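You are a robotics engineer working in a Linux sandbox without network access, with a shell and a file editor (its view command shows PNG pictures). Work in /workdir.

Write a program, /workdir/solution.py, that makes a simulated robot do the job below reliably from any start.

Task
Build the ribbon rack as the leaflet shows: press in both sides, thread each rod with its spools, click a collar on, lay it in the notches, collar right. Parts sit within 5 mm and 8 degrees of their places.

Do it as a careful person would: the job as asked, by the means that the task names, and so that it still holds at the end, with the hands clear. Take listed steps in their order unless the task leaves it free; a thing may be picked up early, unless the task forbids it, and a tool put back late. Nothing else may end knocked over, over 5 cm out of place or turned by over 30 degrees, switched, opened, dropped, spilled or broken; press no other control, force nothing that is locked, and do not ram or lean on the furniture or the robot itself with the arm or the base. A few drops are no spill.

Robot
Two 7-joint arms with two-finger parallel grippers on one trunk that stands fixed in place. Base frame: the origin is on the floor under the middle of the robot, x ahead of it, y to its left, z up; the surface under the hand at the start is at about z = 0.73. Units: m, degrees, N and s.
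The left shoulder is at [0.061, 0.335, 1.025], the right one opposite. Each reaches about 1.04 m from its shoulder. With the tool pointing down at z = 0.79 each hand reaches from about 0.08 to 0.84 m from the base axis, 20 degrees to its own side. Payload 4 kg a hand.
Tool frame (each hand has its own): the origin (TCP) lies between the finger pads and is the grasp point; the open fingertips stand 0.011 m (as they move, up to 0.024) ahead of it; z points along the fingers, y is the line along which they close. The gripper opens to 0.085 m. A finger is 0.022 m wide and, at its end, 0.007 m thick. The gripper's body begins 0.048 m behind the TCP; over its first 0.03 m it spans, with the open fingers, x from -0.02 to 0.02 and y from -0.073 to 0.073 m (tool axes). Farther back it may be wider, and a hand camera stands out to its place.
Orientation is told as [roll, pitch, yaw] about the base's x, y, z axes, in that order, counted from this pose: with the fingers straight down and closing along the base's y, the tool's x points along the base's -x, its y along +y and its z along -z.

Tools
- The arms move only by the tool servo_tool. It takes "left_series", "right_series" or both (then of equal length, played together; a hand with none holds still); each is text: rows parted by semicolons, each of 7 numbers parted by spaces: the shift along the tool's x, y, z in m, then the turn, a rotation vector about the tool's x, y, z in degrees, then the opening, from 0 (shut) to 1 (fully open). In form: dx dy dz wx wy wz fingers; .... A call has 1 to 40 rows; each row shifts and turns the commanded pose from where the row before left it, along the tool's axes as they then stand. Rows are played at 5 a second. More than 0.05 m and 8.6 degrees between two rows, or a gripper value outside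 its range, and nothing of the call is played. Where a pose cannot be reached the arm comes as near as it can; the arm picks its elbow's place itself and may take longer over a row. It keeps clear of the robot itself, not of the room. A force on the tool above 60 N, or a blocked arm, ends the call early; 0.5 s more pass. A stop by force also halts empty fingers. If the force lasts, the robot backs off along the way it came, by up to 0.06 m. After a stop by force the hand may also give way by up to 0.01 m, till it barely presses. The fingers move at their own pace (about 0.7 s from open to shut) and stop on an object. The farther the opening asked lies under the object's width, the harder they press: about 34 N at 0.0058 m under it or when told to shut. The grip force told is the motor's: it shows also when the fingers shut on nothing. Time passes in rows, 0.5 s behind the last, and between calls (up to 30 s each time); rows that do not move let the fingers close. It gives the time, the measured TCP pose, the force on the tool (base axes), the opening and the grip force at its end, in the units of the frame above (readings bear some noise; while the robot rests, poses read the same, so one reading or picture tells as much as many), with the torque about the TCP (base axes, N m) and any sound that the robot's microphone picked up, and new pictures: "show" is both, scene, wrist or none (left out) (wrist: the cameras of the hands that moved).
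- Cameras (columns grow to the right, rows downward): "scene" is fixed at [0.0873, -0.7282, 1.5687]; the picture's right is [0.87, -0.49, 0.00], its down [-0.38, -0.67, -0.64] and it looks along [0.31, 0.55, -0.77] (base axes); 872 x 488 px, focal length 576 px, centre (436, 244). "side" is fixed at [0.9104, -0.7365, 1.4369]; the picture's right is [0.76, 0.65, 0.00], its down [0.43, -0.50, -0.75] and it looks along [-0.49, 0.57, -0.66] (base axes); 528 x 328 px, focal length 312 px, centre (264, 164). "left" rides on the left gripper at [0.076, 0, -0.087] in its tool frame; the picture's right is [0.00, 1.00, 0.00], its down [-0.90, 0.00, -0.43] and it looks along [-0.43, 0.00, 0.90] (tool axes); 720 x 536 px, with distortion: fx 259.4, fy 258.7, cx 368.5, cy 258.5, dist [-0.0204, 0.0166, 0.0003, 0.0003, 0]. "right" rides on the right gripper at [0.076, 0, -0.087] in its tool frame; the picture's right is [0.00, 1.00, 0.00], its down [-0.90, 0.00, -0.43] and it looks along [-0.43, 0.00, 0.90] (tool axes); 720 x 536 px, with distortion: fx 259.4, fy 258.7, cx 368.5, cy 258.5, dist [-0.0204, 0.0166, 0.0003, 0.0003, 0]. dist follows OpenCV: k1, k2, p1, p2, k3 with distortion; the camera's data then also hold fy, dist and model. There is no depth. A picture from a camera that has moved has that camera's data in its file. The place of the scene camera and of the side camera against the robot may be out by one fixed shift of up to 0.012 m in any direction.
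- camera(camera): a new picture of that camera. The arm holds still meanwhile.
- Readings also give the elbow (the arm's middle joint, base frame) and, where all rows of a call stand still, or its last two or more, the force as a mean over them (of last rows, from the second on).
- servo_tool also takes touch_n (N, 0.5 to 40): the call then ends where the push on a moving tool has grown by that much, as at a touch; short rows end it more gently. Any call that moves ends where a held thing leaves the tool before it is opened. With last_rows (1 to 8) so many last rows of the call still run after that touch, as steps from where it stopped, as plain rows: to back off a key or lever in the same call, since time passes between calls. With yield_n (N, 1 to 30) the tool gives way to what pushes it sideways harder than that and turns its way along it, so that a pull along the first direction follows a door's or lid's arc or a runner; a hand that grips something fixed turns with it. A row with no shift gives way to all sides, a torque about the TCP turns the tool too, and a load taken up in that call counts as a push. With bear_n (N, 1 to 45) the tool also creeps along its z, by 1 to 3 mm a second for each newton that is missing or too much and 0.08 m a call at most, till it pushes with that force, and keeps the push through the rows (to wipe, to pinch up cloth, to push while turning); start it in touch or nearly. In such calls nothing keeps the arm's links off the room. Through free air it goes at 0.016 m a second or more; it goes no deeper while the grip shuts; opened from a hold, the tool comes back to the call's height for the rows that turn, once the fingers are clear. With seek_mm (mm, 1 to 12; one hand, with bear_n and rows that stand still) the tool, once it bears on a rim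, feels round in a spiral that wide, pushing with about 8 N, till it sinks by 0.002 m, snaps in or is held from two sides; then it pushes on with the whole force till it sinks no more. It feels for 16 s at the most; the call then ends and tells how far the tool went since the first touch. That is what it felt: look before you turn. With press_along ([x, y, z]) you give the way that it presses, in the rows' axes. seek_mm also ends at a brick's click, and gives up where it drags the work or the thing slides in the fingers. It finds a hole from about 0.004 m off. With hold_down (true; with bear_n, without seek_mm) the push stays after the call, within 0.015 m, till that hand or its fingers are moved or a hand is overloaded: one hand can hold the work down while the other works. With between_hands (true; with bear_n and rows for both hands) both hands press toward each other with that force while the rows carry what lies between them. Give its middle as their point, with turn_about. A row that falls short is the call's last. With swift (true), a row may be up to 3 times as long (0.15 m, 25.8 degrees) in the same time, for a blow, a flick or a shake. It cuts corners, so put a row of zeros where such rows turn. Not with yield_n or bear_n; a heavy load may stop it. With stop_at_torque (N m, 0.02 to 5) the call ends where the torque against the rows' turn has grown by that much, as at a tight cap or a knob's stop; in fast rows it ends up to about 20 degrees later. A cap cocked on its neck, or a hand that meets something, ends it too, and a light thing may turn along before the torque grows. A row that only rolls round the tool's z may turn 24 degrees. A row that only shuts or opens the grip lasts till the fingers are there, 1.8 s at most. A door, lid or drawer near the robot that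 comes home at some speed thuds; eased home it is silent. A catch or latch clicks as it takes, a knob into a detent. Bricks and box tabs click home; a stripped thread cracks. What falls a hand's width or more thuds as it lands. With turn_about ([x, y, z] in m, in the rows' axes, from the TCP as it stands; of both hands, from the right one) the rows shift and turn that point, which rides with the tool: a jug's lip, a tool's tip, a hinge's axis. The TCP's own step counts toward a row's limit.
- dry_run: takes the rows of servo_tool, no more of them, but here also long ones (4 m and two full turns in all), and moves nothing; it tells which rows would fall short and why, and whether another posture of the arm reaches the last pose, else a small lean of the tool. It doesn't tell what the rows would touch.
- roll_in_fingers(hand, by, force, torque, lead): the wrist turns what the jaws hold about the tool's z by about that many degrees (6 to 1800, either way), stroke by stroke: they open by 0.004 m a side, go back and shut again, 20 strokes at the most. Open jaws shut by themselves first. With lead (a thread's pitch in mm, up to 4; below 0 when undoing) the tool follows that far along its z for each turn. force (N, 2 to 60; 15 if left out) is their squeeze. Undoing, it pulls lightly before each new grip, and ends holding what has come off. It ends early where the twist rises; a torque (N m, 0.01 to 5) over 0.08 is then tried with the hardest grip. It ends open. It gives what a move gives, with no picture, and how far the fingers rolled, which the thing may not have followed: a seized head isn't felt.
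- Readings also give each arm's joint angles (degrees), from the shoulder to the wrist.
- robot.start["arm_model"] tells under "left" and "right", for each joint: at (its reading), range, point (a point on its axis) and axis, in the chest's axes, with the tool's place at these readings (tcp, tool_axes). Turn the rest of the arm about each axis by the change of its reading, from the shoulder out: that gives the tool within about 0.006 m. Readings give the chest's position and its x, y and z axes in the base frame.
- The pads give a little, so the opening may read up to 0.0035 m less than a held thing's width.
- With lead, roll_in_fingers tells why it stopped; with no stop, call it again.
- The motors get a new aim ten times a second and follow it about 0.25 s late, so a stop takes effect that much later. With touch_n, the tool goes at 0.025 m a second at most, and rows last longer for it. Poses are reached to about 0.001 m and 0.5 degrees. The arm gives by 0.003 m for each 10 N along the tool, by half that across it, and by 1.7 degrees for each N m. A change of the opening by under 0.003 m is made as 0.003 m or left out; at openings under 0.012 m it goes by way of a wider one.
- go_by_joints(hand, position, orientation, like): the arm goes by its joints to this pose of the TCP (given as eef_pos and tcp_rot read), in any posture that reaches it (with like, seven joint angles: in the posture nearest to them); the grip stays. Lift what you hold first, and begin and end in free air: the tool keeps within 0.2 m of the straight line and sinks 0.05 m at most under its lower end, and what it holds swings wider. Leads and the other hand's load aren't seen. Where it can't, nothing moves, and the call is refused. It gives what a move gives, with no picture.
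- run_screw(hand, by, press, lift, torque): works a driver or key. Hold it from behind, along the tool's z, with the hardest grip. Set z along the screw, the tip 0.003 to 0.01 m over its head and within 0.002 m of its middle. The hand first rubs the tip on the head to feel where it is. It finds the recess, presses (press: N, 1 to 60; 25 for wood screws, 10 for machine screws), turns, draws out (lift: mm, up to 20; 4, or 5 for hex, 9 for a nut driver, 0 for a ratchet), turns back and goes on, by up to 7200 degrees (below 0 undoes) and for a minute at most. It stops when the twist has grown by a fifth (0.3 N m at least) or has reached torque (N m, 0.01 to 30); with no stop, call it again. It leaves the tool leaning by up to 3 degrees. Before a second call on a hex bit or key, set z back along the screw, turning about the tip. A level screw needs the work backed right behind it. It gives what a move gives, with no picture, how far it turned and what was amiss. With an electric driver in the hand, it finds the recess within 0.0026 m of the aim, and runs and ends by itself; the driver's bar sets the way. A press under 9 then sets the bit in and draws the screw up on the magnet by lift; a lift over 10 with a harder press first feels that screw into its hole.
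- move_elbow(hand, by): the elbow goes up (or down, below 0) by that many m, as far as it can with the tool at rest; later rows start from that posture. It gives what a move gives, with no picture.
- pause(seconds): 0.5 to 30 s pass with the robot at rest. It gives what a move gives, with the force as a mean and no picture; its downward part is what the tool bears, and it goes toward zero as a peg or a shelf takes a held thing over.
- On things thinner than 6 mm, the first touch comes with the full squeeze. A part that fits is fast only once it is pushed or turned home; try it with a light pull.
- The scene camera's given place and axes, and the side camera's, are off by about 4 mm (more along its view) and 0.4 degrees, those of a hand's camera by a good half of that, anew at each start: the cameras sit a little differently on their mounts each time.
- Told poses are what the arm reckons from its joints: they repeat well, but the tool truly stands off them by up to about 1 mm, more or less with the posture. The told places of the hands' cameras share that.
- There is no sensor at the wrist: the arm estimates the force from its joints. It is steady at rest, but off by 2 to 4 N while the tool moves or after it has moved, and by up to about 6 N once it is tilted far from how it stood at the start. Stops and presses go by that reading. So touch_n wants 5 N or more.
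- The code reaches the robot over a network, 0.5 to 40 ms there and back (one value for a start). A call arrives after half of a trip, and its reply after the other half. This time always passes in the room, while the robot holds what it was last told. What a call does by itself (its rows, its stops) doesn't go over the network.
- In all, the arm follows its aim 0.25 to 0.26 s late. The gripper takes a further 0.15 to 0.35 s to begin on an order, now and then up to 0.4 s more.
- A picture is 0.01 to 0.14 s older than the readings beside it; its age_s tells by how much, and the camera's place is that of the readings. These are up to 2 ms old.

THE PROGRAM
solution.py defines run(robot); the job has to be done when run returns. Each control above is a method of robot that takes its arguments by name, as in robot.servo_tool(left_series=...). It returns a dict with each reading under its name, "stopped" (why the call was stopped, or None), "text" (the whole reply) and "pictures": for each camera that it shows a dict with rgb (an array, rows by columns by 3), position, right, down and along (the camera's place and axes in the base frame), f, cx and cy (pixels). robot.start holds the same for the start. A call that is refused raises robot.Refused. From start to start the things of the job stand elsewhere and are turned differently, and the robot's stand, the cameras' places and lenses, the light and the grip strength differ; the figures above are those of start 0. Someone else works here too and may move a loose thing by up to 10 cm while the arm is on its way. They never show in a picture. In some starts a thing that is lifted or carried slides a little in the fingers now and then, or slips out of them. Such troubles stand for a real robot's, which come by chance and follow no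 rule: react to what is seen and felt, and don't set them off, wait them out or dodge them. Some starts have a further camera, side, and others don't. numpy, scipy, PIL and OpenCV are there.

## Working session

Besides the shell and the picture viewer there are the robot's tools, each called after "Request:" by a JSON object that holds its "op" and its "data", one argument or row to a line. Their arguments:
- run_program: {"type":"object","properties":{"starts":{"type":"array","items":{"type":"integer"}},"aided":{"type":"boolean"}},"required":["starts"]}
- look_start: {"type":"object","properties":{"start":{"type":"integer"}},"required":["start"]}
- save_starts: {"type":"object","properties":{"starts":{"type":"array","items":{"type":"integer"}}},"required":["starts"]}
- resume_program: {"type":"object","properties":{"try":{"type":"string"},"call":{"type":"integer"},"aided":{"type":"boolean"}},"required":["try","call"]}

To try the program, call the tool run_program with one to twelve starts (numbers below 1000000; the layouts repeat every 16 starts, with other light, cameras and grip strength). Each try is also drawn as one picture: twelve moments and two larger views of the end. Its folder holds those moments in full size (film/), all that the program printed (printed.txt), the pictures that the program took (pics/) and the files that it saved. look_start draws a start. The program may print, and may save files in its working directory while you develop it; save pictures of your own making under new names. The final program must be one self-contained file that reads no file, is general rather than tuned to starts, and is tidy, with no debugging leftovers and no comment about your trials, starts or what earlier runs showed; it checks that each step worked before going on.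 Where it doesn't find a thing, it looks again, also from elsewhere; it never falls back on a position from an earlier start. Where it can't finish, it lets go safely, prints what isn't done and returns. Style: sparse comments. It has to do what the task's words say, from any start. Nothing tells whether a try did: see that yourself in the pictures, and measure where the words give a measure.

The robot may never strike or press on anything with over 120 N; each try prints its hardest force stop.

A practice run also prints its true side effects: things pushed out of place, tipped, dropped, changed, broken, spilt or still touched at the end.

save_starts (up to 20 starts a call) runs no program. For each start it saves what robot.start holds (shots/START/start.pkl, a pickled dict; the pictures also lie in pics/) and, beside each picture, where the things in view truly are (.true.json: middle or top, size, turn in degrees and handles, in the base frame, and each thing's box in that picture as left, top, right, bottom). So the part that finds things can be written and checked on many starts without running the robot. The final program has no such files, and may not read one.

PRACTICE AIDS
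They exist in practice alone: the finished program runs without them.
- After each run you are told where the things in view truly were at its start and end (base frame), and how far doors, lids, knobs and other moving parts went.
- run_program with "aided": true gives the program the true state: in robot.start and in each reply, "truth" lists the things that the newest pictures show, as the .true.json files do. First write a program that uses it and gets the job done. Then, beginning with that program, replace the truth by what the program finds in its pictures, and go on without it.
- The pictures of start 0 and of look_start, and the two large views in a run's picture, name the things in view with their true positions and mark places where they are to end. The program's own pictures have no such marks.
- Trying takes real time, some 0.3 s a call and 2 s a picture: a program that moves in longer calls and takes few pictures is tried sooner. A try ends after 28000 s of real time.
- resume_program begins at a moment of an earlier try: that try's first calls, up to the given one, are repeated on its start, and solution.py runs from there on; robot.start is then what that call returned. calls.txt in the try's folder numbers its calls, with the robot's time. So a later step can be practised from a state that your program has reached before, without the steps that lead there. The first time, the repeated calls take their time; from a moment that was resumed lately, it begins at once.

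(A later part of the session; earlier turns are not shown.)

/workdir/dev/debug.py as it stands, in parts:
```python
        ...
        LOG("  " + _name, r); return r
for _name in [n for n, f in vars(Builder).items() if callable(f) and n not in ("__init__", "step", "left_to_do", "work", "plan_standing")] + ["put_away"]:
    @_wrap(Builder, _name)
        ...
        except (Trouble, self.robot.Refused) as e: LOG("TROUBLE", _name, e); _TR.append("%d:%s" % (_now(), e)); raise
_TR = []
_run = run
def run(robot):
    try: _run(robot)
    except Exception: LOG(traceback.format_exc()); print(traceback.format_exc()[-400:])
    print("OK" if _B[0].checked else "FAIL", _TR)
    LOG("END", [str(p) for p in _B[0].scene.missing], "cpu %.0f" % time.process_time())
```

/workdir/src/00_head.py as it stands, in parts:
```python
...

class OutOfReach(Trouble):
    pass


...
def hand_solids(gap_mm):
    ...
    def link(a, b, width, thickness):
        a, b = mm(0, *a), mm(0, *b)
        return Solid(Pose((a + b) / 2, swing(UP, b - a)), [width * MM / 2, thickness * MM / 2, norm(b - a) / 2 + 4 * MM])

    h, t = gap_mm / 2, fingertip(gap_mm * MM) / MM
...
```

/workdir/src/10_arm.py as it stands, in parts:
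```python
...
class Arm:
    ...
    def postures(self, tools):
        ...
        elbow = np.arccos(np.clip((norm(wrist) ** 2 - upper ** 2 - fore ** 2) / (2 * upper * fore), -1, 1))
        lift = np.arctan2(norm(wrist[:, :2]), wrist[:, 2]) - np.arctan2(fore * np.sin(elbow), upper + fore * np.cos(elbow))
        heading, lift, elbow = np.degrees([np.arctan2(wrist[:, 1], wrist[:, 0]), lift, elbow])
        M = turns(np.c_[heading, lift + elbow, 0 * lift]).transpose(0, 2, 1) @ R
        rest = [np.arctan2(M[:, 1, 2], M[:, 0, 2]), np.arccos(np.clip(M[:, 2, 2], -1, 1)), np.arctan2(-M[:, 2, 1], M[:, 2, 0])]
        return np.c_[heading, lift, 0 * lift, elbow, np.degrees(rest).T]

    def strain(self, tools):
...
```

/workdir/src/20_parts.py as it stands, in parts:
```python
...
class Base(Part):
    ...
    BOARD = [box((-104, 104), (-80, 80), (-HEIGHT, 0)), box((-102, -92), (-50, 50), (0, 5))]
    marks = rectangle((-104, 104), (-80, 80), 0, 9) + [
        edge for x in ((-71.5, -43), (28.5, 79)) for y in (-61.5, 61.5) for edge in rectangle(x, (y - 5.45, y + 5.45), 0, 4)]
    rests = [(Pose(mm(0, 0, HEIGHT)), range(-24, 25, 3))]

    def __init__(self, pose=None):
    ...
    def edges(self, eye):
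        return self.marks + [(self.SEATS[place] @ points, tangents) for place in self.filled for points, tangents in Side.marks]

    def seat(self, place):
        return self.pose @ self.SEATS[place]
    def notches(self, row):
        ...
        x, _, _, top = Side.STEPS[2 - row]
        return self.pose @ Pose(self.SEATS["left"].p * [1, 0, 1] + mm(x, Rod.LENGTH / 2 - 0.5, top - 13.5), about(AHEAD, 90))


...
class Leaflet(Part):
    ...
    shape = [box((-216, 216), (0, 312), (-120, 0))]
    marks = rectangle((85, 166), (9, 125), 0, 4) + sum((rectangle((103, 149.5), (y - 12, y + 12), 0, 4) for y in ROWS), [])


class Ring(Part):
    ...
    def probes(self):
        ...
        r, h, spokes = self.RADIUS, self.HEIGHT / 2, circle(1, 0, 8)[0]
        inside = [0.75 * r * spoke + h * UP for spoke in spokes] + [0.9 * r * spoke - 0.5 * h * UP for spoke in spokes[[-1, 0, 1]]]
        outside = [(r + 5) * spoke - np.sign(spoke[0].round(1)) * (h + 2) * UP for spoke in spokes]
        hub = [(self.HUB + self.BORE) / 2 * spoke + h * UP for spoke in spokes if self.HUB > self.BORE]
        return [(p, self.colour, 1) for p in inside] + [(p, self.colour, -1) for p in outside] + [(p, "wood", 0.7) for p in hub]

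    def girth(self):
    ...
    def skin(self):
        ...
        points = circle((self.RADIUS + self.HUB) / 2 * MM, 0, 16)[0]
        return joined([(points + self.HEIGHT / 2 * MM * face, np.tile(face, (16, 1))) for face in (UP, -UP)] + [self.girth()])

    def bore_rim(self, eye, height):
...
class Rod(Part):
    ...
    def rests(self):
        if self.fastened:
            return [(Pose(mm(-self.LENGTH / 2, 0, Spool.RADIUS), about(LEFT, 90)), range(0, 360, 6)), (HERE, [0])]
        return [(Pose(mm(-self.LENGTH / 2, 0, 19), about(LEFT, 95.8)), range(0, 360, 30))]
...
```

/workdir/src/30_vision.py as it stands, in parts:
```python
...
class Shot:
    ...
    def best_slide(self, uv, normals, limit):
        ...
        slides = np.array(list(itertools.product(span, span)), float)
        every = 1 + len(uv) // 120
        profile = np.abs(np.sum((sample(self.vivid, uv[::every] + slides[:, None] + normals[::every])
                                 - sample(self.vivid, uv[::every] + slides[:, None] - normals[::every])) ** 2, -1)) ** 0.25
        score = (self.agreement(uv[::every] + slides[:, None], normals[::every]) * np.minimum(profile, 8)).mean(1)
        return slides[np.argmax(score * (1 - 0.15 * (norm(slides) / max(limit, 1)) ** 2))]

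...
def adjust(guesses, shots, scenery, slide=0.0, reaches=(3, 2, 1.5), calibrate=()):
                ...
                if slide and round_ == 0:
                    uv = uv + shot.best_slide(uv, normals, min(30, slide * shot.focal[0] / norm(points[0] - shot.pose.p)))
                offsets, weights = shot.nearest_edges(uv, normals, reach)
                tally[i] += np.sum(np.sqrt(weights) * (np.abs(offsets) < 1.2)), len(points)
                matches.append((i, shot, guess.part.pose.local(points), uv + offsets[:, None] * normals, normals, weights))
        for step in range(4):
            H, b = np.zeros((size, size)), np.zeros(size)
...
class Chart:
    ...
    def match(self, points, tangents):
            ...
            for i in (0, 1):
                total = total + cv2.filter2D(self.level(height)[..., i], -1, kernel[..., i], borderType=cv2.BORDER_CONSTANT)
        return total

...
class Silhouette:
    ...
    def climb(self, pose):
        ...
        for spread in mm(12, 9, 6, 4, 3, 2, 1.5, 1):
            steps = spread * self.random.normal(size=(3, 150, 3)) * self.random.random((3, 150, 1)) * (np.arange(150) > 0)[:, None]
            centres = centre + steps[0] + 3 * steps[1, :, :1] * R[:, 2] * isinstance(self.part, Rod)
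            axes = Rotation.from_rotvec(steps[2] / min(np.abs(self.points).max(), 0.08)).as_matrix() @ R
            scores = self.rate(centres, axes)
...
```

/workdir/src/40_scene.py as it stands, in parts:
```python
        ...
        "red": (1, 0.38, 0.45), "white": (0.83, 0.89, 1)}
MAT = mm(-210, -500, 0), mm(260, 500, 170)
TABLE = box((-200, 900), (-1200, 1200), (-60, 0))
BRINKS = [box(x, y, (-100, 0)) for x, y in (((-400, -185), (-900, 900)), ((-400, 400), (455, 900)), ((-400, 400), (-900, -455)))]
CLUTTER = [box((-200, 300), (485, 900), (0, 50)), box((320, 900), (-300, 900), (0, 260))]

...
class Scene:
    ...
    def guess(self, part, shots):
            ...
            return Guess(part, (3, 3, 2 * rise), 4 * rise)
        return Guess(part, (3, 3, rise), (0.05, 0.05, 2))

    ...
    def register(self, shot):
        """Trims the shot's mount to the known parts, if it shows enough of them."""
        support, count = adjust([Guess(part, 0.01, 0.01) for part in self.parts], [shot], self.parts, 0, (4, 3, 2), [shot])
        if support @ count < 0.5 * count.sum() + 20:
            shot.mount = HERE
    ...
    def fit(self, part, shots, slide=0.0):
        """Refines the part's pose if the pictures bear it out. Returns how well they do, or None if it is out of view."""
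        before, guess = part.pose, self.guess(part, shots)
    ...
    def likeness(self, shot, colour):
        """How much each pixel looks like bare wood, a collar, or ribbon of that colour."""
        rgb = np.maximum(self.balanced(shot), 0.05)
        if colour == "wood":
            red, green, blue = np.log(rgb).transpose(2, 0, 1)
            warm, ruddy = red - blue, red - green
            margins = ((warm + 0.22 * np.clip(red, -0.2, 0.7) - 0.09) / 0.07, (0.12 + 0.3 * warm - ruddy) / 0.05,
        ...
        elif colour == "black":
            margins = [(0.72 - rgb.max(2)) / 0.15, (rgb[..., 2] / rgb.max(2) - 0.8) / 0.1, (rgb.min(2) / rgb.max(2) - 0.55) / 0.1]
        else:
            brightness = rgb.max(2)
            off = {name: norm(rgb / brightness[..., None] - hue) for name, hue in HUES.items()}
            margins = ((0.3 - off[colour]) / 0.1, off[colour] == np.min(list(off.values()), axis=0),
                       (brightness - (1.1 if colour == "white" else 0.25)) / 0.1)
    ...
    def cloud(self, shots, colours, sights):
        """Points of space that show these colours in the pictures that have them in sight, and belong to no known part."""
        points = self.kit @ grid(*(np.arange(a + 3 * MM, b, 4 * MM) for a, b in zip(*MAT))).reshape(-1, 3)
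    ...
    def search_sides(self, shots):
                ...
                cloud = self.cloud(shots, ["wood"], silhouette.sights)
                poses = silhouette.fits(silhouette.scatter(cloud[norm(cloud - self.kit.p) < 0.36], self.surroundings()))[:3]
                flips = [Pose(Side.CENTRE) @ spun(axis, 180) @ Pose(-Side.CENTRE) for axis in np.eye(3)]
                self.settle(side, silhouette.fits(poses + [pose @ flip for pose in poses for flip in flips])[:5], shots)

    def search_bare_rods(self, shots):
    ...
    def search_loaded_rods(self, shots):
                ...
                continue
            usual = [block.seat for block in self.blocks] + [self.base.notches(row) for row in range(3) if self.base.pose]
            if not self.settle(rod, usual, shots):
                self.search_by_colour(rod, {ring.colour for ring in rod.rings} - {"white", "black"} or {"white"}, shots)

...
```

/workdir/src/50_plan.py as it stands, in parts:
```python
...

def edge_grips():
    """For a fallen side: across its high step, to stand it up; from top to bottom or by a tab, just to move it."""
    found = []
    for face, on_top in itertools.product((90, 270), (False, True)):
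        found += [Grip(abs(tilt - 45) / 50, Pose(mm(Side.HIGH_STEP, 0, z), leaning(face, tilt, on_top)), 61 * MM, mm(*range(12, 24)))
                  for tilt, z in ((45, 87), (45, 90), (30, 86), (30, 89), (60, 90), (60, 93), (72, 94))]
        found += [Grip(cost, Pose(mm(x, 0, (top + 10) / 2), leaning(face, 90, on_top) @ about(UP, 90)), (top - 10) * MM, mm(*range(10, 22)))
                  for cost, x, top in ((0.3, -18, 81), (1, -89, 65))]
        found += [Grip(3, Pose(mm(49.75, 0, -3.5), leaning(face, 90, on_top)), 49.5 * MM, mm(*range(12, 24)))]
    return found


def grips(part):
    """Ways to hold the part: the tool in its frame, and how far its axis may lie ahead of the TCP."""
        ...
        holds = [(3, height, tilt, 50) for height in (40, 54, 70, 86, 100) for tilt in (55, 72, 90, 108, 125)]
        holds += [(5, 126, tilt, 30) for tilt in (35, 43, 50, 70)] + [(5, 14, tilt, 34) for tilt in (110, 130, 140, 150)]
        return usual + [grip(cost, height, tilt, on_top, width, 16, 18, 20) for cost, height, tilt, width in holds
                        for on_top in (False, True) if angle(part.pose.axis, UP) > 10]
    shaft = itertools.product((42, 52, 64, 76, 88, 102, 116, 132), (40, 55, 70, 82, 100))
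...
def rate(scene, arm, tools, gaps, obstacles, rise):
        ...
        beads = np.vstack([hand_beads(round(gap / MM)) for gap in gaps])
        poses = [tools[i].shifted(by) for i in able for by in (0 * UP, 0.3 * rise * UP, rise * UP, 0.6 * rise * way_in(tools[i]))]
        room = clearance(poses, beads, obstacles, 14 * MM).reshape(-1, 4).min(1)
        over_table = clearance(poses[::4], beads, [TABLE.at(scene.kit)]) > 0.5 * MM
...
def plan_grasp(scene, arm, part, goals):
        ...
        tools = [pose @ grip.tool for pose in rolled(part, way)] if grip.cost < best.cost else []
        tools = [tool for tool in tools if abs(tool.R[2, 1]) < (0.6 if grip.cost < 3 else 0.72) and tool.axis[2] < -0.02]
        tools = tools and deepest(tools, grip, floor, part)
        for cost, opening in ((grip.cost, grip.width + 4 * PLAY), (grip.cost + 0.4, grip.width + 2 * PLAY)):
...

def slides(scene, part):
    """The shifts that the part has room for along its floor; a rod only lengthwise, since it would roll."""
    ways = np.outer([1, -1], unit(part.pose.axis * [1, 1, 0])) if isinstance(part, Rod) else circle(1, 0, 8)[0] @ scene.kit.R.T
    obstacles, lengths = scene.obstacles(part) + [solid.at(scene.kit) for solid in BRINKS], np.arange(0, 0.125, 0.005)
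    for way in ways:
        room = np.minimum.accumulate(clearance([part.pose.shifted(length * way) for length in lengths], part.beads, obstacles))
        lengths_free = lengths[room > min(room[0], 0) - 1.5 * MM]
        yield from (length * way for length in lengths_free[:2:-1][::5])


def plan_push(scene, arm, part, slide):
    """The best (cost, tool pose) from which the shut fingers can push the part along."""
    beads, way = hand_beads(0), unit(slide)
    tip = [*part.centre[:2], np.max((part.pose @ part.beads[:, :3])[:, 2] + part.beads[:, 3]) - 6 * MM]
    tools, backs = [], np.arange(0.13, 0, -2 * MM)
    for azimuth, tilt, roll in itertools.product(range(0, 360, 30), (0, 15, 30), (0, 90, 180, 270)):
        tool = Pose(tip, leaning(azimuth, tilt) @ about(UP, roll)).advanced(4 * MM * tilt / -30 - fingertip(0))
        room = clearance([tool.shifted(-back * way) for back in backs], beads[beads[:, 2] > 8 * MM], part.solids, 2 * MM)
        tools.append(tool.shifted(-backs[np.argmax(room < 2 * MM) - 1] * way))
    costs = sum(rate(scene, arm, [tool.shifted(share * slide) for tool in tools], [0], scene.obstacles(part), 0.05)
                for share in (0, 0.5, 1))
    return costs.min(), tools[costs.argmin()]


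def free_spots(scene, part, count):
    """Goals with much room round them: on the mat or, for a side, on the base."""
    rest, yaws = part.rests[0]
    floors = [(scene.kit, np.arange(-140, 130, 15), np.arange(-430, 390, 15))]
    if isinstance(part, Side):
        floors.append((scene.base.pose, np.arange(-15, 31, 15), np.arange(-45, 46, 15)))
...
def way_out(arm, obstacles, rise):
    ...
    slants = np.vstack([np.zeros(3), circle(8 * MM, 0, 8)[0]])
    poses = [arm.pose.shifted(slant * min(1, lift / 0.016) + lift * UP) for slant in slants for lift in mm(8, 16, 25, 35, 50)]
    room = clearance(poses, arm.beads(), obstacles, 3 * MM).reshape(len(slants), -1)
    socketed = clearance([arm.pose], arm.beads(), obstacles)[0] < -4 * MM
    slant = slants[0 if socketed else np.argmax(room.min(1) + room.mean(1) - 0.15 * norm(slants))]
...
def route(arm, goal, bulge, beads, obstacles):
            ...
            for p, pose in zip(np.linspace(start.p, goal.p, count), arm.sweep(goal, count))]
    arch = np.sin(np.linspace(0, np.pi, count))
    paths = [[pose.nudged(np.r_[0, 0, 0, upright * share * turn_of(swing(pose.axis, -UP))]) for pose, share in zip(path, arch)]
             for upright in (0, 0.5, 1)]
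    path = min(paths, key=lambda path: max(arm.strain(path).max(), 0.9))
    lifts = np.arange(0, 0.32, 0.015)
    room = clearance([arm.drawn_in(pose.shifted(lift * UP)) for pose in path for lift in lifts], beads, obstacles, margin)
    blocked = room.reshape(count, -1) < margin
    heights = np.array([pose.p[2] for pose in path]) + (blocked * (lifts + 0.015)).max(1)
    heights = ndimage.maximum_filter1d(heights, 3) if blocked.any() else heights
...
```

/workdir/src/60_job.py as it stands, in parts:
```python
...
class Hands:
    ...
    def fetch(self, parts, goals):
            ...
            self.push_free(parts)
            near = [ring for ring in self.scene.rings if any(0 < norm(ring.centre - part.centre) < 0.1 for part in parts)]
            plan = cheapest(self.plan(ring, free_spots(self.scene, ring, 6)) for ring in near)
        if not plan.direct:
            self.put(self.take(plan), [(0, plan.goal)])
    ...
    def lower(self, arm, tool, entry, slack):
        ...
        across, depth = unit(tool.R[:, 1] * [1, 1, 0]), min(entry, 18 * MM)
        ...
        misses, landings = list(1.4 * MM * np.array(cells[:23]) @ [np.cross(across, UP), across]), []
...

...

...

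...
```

```bash
cd /workdir && export OMP_NUM_THREADS=1 OPENBLAS_NUM_THREADS=1 && cat > /tmp/tidy.py <<'E'
exec(open('/tmp/sub.py').read())
sub(0,'''        return Solid(Pose((a + b) / 2, swing(UP, b - a)), [width * MM / 2, thickness * MM / 2, norm(b - a) / 2 + 4 * MM])
''','''        return Solid(Pose((a + b) / 2, swing(UP, b - a)), mm(width, thickness, norm(b - a) / MM + 8) / 2)
''')
sub(0,"class OutOfReach(Trouble):\n    pass\n",'class OutOfReach(Trouble):\n    """The arm did not get to the pose."""\n')
sub(10,'''        lift = np.arctan2(norm(wrist[:, :2]), wrist[:, 2]) - np.arctan2(fore * np.sin(elbow), upper + fore * np.cos(elbow))
''','''        lift = np.arctan2(norm(wrist[:, :2]), wrist[:, 2])
        lift -= np.arctan2(fore * np.sin(elbow), upper + fore * np.cos(elbow))
''')
sub(10,'''        rest = [np.arctan2(M[:, 1, 2], M[:, 0, 2]), np.arccos(np.clip(M[:, 2, 2], -1, 1)), np.arctan2(-M[:, 2, 1], M[:, 2, 0])]
        return np.c_[heading, lift, 0 * lift, elbow, np.degrees(rest).T]
''','''        twist, roll = np.arctan2(M[:, 1, 2], M[:, 0, 2]), np.arctan2(-M[:, 2, 1], M[:, 2, 0])
        bend = np.arccos(np.clip(M[:, 2, 2], -1, 1))
        return np.c_[heading, lift, 0 * lift, elbow, np.degrees([twist, bend, roll]).T]
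''')
sub(20,'''    marks = rectangle((-104, 104), (-80, 80), 0, 9) + [
        edge for x in ((-71.5, -43), (28.5, 79)) for y in (-61.5, 61.5) for edge in rectangle(x, (y - 5.45, y + 5.45), 0, 4)]
''','''    marks = rectangle((-104, 104), (-80, 80), 0, 9)
    marks += [edge for x in ((-71.5, -43), (28.5, 79)) for y in (-61.5, 61.5)
              for edge in rectangle(x, (y - 5.45, y + 5.45), 0, 4)]
''')
sub(20,'''        return self.marks + [(self.SEATS[place] @ points, tangents) for place in self.filled for points, tangents in Side.marks]
''','''        return self.marks + [(self.SEATS[place] @ points, tangents)
                             for place in self.filled for points, tangents in Side.marks]
''')
sub(20,'''        return self.pose @ Pose(self.SEATS["left"].p * [1, 0, 1] + mm(x, Rod.LENGTH / 2 - 0.5, top - 13.5), about(AHEAD, 90))
''','''        stub = self.SEATS["left"].p * [1, 0, 1] + mm(x, Rod.LENGTH / 2 - 0.5, top - 13.5)
        return self.pose @ Pose(stub, about(AHEAD, 90))
''')
sub(20,'''    marks = rectangle((85, 166), (9, 125), 0, 4) + sum((rectangle((103, 149.5), (y - 12, y + 12), 0, 4) for y in ROWS), [])
''','''    marks = rectangle((85, 166), (9, 125), 0, 4)
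    marks += [edge for y in ROWS for edge in rectangle((103, 149.5), (y - 12, y + 12), 0, 4)]
''')
sub(20,'''        inside = [0.75 * r * spoke + h * UP for spoke in spokes] + [0.9 * r * spoke - 0.5 * h * UP for spoke in spokes[[-1, 0, 1]]]
''','''        inside = [*(0.75 * r * spokes + h * UP), *(0.9 * r * spokes[[-1, 0, 1]] - 0.5 * h * UP)]
''')
sub(20,'''        return [(p, self.colour, 1) for p in inside] + [(p, self.colour, -1) for p in outside] + [(p, "wood", 0.7) for p in hub]
''','''        kinds = (inside, self.colour, 1), (outside, self.colour, -1), (hub, "wood", 0.7)
        return [(point, colour, weight) for points, colour, weight in kinds for point in points]
''')
sub(20,'''        return joined([(points + self.HEIGHT / 2 * MM * face, np.tile(face, (16, 1))) for face in (UP, -UP)] + [self.girth()])
''','''        faces = [(points + self.HEIGHT / 2 * MM * face, np.tile(face, (16, 1))) for face in (UP, -UP)]
        return joined(faces + [self.girth()])
''')
sub(20,"about(LEFT, 90)), range(0, 360, 6)), (HERE, [0])]","about(LEFT, 90)), range(0, 360, 6))]")
sub(30,'''        every = 1 + len(uv) // 120
        profile = np.abs(np.sum((sample(self.vivid, uv[::every] + slides[:, None] + normals[::every])
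                                 - sample(self.vivid, uv[::every] + slides[:, None] - normals[::every])) ** 2, -1)) ** 0.25
        score = (self.agreement(uv[::every] + slides[:, None], normals[::every]) * np.minimum(profile, 8)).mean(1)
''','''        every = 1 + len(uv) // 120
        uv, normals = uv[::every] + slides[:, None], normals[::every]
        contrast = np.sqrt(norm(sample(self.vivid, uv + normals) - sample(self.vivid, uv - normals)))
        score = (self.agreement(uv, normals) * np.minimum(contrast, 8)).mean(1)
''')
sub(30,'''                    uv = uv + shot.best_slide(uv, normals, min(30, slide * shot.focal[0] / norm(points[0] - shot.pose.p)))
''','''                    pixels = slide * shot.focal[0] / norm(points[0] - shot.pose.p)
                    uv = uv + shot.best_slide(uv, normals, min(30, pixels))
''')
sub(30,'''                matches.append((i, shot, guess.part.pose.local(points), uv + offsets[:, None] * normals, normals, weights))
''','''                found = uv + offsets[:, None] * normals
                matches.append((i, shot, guess.part.pose.local(points), found, normals, weights))
''')
sub(30,'''                total = total + cv2.filter2D(self.level(height)[..., i], -1, kernel[..., i], borderType=cv2.BORDER_CONSTANT)
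''','''                total += cv2.filter2D(self.level(height)[..., i], -1, kernel[..., i], borderType=cv2.BORDER_CONSTANT)
''')
sub(30,'''            steps = spread * self.random.normal(size=(3, 150, 3)) * self.random.random((3, 150, 1)) * (np.arange(150) > 0)[:, None]
''','''            steps = spread * self.random.normal(size=(3, 150, 3)) * self.random.random((3, 150, 1))
            steps[:, 0] = 0
''')
sub(40,'''BRINKS = [box(x, y, (-100, 0)) for x, y in (((-400, -185), (-900, 900)), ((-400, 400), (455, 900)), ((-400, 400), (-900, -455)))]
''','''BRINKS = [box((-400, -185), (-900, 900), (-100, 0)), box((-400, 400), (455, 900), (-100, 0)),
          box((-400, 400), (-900, -455), (-100, 0))]
''')
sub(40,"MAT = mm(","\n# In the kit's frame, whose origin is under the middle of the base.\nMAT = mm(")
sub(40,'''        support, count = adjust([Guess(part, 0.01, 0.01) for part in self.parts], [shot], self.parts, 0, (4, 3, 2), [shot])
''','''        fixed = [Guess(part, 0.01, 0.01) for part in self.parts]
        support, count = adjust(fixed, [shot], self.parts, 0, (4, 3, 2), [shot])
''')
sub(40,"Refines the part's pose if the pictures bear it out. Returns how well they do, or None if it is out of view.","Refines the part's pose if the pictures bear it out. Returns how well they do; None if it is out of view.")
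sub(40,'''        rgb = np.maximum(self.balanced(shot), 0.05)
''','''        rgb = np.maximum(self.balanced(shot), 0.05)
        brightness = rgb.max(2)
        hue = rgb / brightness[..., None]
''')
sub(40,'''            margins = [(0.72 - rgb.max(2)) / 0.15, (rgb[..., 2] / rgb.max(2) - 0.8) / 0.1, (rgb.min(2) / rgb.max(2) - 0.55) / 0.1]
        else:
            brightness = rgb.max(2)
            off = {name: norm(rgb / brightness[..., None] - hue) for name, hue in HUES.items()}
''','''            margins = (0.72 - brightness) / 0.15, (hue[..., 2] - 0.8) / 0.1, (hue.min(2) - 0.55) / 0.1
        else:
            off = {name: norm(hue - HUES[name]) for name in HUES}
''')
sub(40,"Points of space that show these colours in the pictures that have them in sight, and belong to no known part.","Points that show these colours in the pictures that have them in sight, and belong to no known part.")
sub(40,'''                poses = silhouette.fits(silhouette.scatter(cloud[norm(cloud - self.kit.p) < 0.36], self.surroundings()))[:3]
                flips = [Pose(Side.CENTRE) @ spun(axis, 180) @ Pose(-Side.CENTRE) for axis in np.eye(3)]
                self.settle(side, silhouette.fits(poses + [pose @ flip for pose in poses for flip in flips])[:5], shots)
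''','''                poses = silhouette.scatter(cloud[norm(cloud - self.kit.p) < 0.36], self.surroundings())
                poses = silhouette.fits(poses)[:3]
                flips = [Pose(Side.CENTRE) @ spun(axis, 180) @ Pose(-Side.CENTRE) for axis in np.eye(3)]
                poses += [pose @ flip for pose in poses for flip in flips]
                self.settle(side, silhouette.fits(poses)[:5], shots)
''')
sub(40,'''            usual = [block.seat for block in self.blocks] + [self.base.notches(row) for row in range(3) if self.base.pose]
''','''            usual = [block.seat for block in self.blocks]
            usual += [self.base.notches(row) for row in range(3) if self.base.pose]
''')
sub(40,"        return Guess(part, (3, 3, rise), (0.05, 0.05, 2))","        return Guess(part, (3, 3, 0.3 if isinstance(part, Block) else rise), (0.05, 0.05, 2))")
sub(50,between(50,"def edge_grips","def grips"),'''def edge_grips():
    """For a fallen side: across its high step, to stand it up; from top to bottom or by a tab, just to move it."""
    holds = [(abs(tilt - 45) / 50, Side.HIGH_STEP, z, tilt, 0, 61)
             for tilt, z in ((45, 87), (45, 90), (30, 86), (30, 89), (60, 90), (60, 93), (72, 94))]
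    holds += [(0.3, -18, 45.5, 90, 90, 71), (1, -89, 37.5, 90, 90, 55), (3, 49.75, -3.5, 90, 0, 49.5)]
    depths = mm(*range(12, 24))
    return [Grip(cost, Pose(mm(x, 0, z), leaning(face, tilt, on_top) @ about(UP, roll)), width * MM, depths)
            for cost, x, z, tilt, roll, width in holds for face in (90, 270) for on_top in (False, True)]


''')
sub(50,'''        holds += [(5, 126, tilt, 30) for tilt in (35, 43, 50, 70)] + [(5, 14, tilt, 34) for tilt in (110, 130, 140, 150)]
''','''        holds += [(5, 126, tilt, 30) for tilt in (35, 43, 50, 70)]
        holds += [(5, 14, tilt, 34) for tilt in (110, 130, 140, 150)]
''')
sub(50,'''        poses = [tools[i].shifted(by) for i in able for by in (0 * UP, 0.3 * rise * UP, rise * UP, 0.6 * rise * way_in(tools[i]))]
''','''        poses = [tools[i].shifted(rise * by) for i in able for by in (0 * UP, 0.3 * UP, UP, 0.6 * way_in(tools[i]))]
''')
sub(50,'''        tools = [tool for tool in tools if abs(tool.R[2, 1]) < (0.6 if grip.cost < 3 else 0.72) and tool.axis[2] < -0.02]
''','''        steepest = 0.6 if grip.cost < 3 else 0.72
        tools = [tool for tool in tools if abs(tool.R[2, 1]) < steepest and tool.axis[2] < -0.02]
''')
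sub(50,between(50,"def slides","def free_spots"),'''def slides(scene, part):
    """The shifts that the part has room for along its floor; a rod only lengthwise, since it would roll."""
    ways = circle(1, 0, 8)[0] @ scene.kit.R.T
    if isinstance(part, Rod):
        ways = np.outer([1, -1], unit(part.pose.axis * [1, 1, 0]))
    obstacles = scene.obstacles(part) + [solid.at(scene.kit) for solid in BRINKS]
    for way in ways:
        shifts = np.outer(np.arange(0, 0.125, 0.005), way)
        room = clearance([part.pose.shifted(shift) for shift in shifts], part.beads, obstacles)
        free = shifts[np.minimum.accumulate(room) > min(room[0], 0) - 1.5 * MM]
        yield from free[3:][::-5]


def plan_push(scene, arm, part, slide):
    """The best (cost, tool pose) from which the shut fingers can push the part along."""
    tips = hand_beads(0)[hand_beads(0)[:, 2] > 8 * MM]
    top = np.max((part.pose @ part.beads[:, :3])[:, 2] + part.beads[:, 3])
    tools = []
    for azimuth, tilt, roll in itertools.product(range(0, 360, 30), (0, 15, 30), (0, 90, 180, 270)):
        tool = Pose([*part.centre[:2], top - 6 * MM], leaning(azimuth, tilt) @ about(UP, roll))
        tool = tool.advanced(-fingertip(0) - 4 * MM * tilt / 30)
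        nearing = [tool.shifted(-back * unit(slide)) for back in np.arange(0.13, 0, -2 * MM)]
        tools.append(nearing[np.argmax(clearance(nearing, tips, part.solids, 2 * MM) < 2 * MM) - 1])
    costs = sum(rate(scene, arm, [tool.shifted(share * slide) for tool in tools], [0], scene.obstacles(part), 0.05)
                for share in (0, 0.5, 1))
    return costs.min(), tools[costs.argmin()]


''')
sub(50,'''    poses = [arm.pose.shifted(slant * min(1, lift / 0.016) + lift * UP) for slant in slants for lift in mm(8, 16, 25, 35, 50)]
''','''    poses = [arm.pose.shifted(slant * min(1, lift / 0.016) + lift * UP)
             for slant in slants for lift in mm(8, 16, 25, 35, 50)]
''')
sub(50,'''    arch = np.sin(np.linspace(0, np.pi, count))
    paths = [[pose.nudged(np.r_[0, 0, 0, upright * share * turn_of(swing(pose.axis, -UP))]) for pose, share in zip(path, arch)]
             for upright in (0, 0.5, 1)]
''','''    arch = np.sin(np.linspace(0, np.pi, count))
    righting = [np.r_[0, 0, 0, share * turn_of(swing(pose.axis, -UP))] for pose, share in zip(path, arch)]
    paths = [[pose.nudged(upright * twist) for pose, twist in zip(path, righting)] for upright in (0, 0.5, 1)]
''')
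sub(50,'''    room = clearance([arm.drawn_in(pose.shifted(lift * UP)) for pose in path for lift in lifts], beads, obstacles, margin)
    blocked = room.reshape(count, -1) < margin
''','''    lifted = [arm.drawn_in(pose.shifted(lift * UP)) for pose in path for lift in lifts]
    blocked = clearance(lifted, beads, obstacles, margin).reshape(count, -1) < margin
''')
sub(60,'''            near = [ring for ring in self.scene.rings if any(0 < norm(ring.centre - part.centre) < 0.1 for part in parts)]
''','''            near = [ring for ring in self.scene.rings
                    if any(0 < norm(ring.centre - part.centre) < 0.1 for part in parts)]
''')
sub(60,'''        cells = sorted(itertools.product(range(-4, 5), range(-2, 3)), key=lambda cell: np.hypot(0.55 * cell[0], cell[1]))
''','''        cells = sorted(itertools.product(range(-4, 5), range(-2, 3)), key=lambda cell: norm(vec(0.55, 1) * cell))
''')
sub(60,'''                shots = self.look_round(scene.blocks[1].centre if part.last_seen is None else part.last_seen, self.stray)
''','''                shots = self.look_round(scene.kit.p if part.last_seen is None else part.last_seen, self.stray)
''')
sub(60,'''        goals = lambda part: [(norm(holder.pose.p - part.centre), holder.seat) for holder in self.scene.free_holders(part)]
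''','''        free = self.scene.free_holders
        goals = lambda part: [(norm(holder.pose.p - part.centre), holder.seat) for holder in free(part)]
''')
sub(60,"self.insert(arm, self.scene.free_holders(arm.held)[chosen])","self.insert(arm, free(arm.held)[chosen])")
sub(60,'''[f"click its collar on"]''','''["click its collar on"]''')
sub(60,"self.travel(arm, arm.pose.shifted(Pose(spot @ part.pose.local(part.centre)).p - part.centre + 0.1 * UP))","self.travel(arm, arm.pose.shifted(spot @ part.CENTRE - part.centre + 0.1 * UP))")
sub(60,between(60,"    def step(self):","    def withdraw"),'''    def backlog(self):
        scene = self.scene
        standing = sum(bool(scene.block_of(rod)) for rod in scene.rods)
        return len(self.left_to_do()) + len(scene.rings) - standing / 4 if scene.rows else np.inf

    def step(self):
        """Does the next thing that the state of the kit asks for."""
        scene, load = self.scene, self.holder and self.holder.held
        if not scene.rows:
            return self.survey()
        if not load and (self.doubtful or scene.missing):
            self.doubtful = False
            return self.look_again()
        loose = [rod for rod in scene.rods if not rod.fastened and not scene.block_of(rod)]
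        loose += [side for side in scene.sides if not side.upright or side is load and self.holder.width > 20 * MM]
        if loose:
            return self.put_away(self.holder) if load else self.stand(loose)
        for place in Base.SEATS:
            if place not in scene.base.filled:
                return self.press_side(place)
        for row in range(3):
            rod = min(scene.rods, key=lambda rod: (rod.row != row, rod.row is not None, rod.pose.p[0]))
            rod.row = row
            if len(rod.rings) < len(scene.rows[row]):
                return self.thread(rod)
            if not rod.fastened:
                return self.click_collar(rod)
            if not scene.is_laid(rod) or load is rod:
                return self.lay(rod)
        return self.inspect()

    def work(self):
        """Returns why the job was given up, or None once it is done."""
        least, failed_holding = np.inf, False
        for _ in range(150):
            try:
                if failed_holding and self.setbacks > 1:
                    self.put_away(self.holder)
                self.step()
                failed_holding = False
            except Exception as trouble:
                self.doubtful, failed_holding = True, bool(self.holder)
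                self.setbacks += 1
                if self.aimed:
                    self.active.shunned.append(self.aimed)
                    self.aimed = None
                if self.setbacks > 9:
                    return str(trouble)
            if self.checked:
                return None
            if self.backlog() < least:
                least, self.setbacks = self.backlog(), 0
        return "there is no headway"

''')
sub(60,'''    if reason:
        print(f"Given up, since {reason}. Still''','''    if not builder.checked:
        print(f"Given up ({reason}). Still''')
s=open('/workdir/dev/debug.py').read()
s=s.replace('''not in ("__init__", "step", "left_to_do", "work", "plan_standing")]''','''not in ("__init__", "step", "left_to_do", "work", "backlog")]''')
s=s.replace('''_TR = []
''','''_TR = []
@_wrap(Builder, "step")
def _(old, self):
    try: return old(self)
    except Trouble: raise
    except Exception as e: LOG("BUG", traceback.format_exc()); _TR.append("BUG %r" % e); raise
''')
open('/workdir/dev/debug.py','w').write(s)
E
python3 /tmp/tidy.py && awk 'length>120 {print FILENAME":"FNR": "$0}' src/*.py | cut -c5-200; ./mk.sh; cat /tmp/s.py | head -30
```

```text
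2288 solution.py
exec(open('/workdir/dev/bench.py').read())
import json
for name in sys.argv[1:]:
    if name.isdigit(): A, S, T, b = survey(int(name)); n=int(name)
    else: A, S = fresh(name); n=int(name.split('start')[1])%16
    arms=list(A.values()); t0=time.time()
    W = Scene(); calibrate_on_pads(A['right'], S[:1]); W.anchor(S[:1])
    for a in arms: calibrate_on_pads(a, [s for s in S if s.arm is a])
    W.calibrate(S, arms, 15*MM); W.lay_out()
    if name.isdigit(): W.rings += [Spool(c) for c in list(HUES) * 2]
    else: W.read_leaflet(S[1])
    W.search(S); W.calibrate(S,arms)
    T=[t for f in glob.glob('/workdir/shots/%d/pics/*.true.json'%n) for t in (lambda T:T if isinstance(T,list) else T['things'])(json.load(open(f)))]
    C=np.array([t['centre'] for t in T])
    err=lambda p:(p.centre-C[norm(C-p.centre).argmin()])*1e3
    sup=lambda p:100*adjust([Guess(p,1e-3,1e-3)],S,W.parts,reaches=(1.5,))[0][0]
    E=np.array([err(p) for p in W.rings if isinstance(p,Spool) and p.pose])
    print(name,'%.0fs'%(time.time()-t0),'MISSING' if W.missing else '',*W.missing,'| spools',E.mean(0).round(1),'max %.1f'%norm(E).max(),'min sup %d'%min(sup(p) for p in W.rings if p.pose),'| rods',*['%.1f/%d'%(norm(err(p)),sup(p)) for p in W.rods if p.pose],'| sides',*['%d'%sup(p) for p in W.sides if p.pose],*['%s tilt %d sup %d'%(p,angle(p.pose.axis,UP),sup(p)) for p in W.rings if p.pose and angle(p.pose.axis,UP)>3],flush=True)
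    pickle.dump((W,[a.mount for a in arms]),open('/tmp/H_%s.pkl'%name,'wb'))
```

```bash
cd /workdir && export OMP_NUM_THREADS=1 OPENBLAS_NUM_THREADS=1 && (python3 /tmp/s.py 0 1 2 3 4 5 6 7 > /tmp/s1.txt 2>&1 & python3 /tmp/s.py 8 9 10 11 12 13 14 15 > /tmp/s2.txt 2>&1; wait); cat /tmp/s1.txt /tmp/s2.txt | cut -c1-170; python3 /tmp/g.py 026_start9:123 026_start4:64
```

```text
0 21s  | spools [-0.7  0.5 -1.3] max 3.4 min sup 80 | rods 1.8/77 1.6/74 1.5/78 | sides 74 72
1 22s  | spools [ 0.6  0.6 -1.3] max 2.3 min sup 83 | rods 1.1/71 1.1/75 1.2/75 | sides 71 75
2 20s  | spools [-0.1  0.8 -0.6] max 2.3 min sup 71 | rods 1.7/78 1.5/73 1.7/72 | sides 71 74
3 20s  | spools [ 0.9 -0.6  0.1] max 2.0 min sup 76 | rods 1.4/72 1.2/77 1.1/79 | sides 71 76
4 21s  | spools [-0.5  0.6 -0.9] max 2.5 min sup 76 | rods 1.6/68 1.5/72 1.4/73 | sides 68 66
5 21s  | spools [-0.4  1.1 -1. ] max 2.5 min sup 83 | rods 1.5/73 2.1/71 1.5/77 | sides 73 73
6 27s  | spools [-0.1  0.3 -0.9] max 1.8 min sup 73 | rods 1.1/79 1.0/71 0.3/72 | sides 63 65
7 20s  | spools [ 0.4  0.4 -0.8] max 2.1 min sup 82 | rods 0.6/73 0.7/75 0.8/71 | sides 70 69
8 21s  | spools [-0.5  0.9 -0.8] max 2.7 min sup 79 | rods 1.7/72 1.7/80 1.6/76 | sides 70 71
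9 21s  | spools [ 0.  -0.2 -1.3] max 2.2 min sup 72 | rods 1.7/73 0.4/74 0.6/69 | sides 71 70
10 21s  | spools [ 0.3  0.3 -1. ] max 2.4 min sup 81 | rods 0.8/73 0.8/75 0.6/75 | sides 73 73
11 26s  | spools [-0.1  1.  -0.4] max 2.5 min sup 79 | rods 1.4/77 1.4/77 1.3/74 | sides 72 74 red spool tilt 20 sup 88
12 21s  | spools [-0.9  0.9 -1.7] max 2.8 min sup 81 | rods 1.4/73 1.2/75 1.7/77 | sides 74 72
13 27s  | spools [ 1.1  0.8 -0.5] max 2.6 min sup 79 | rods 1.5/73 1.3/75 1.3/79 | sides 78 79 pink spool tilt 17 sup 79
14 22s  | spools [ 0.7 -0.5 -0. ] max 1.5 min sup 80 | rods 1.1/78 1.0/76 1.4/77 | sides 74 75
15 20s  | spools [-0.2  0.5 -0.9] max 2.2 min sup 76 | rods 1.0/72 0.5/71 0.9/74 | sides 72 70
== 026_start9:123
   push right 180/29+ [127.   4. 136.] 19s
   by [-119.42  -11.74   -0.  ]

== 026_start4:64
   take [ 6.  5. 22.] side r 1.8 127/0+ roll-0.0 h-3 d52 t90 o65 -> [ 13. -44.  22.] [-0.  1. -0.] 21s
   take [ 13. -44.  22.] side r 3.1 89/18+ roll0.0 h99 d63 t72 o77 -> [   5. -175.   48.] [0. 0. 1.] 0s
```

```bash
cd /workdir && ./mk.sh && cp -r src /tmp/src_029
```

```text
2288 solution.py
```

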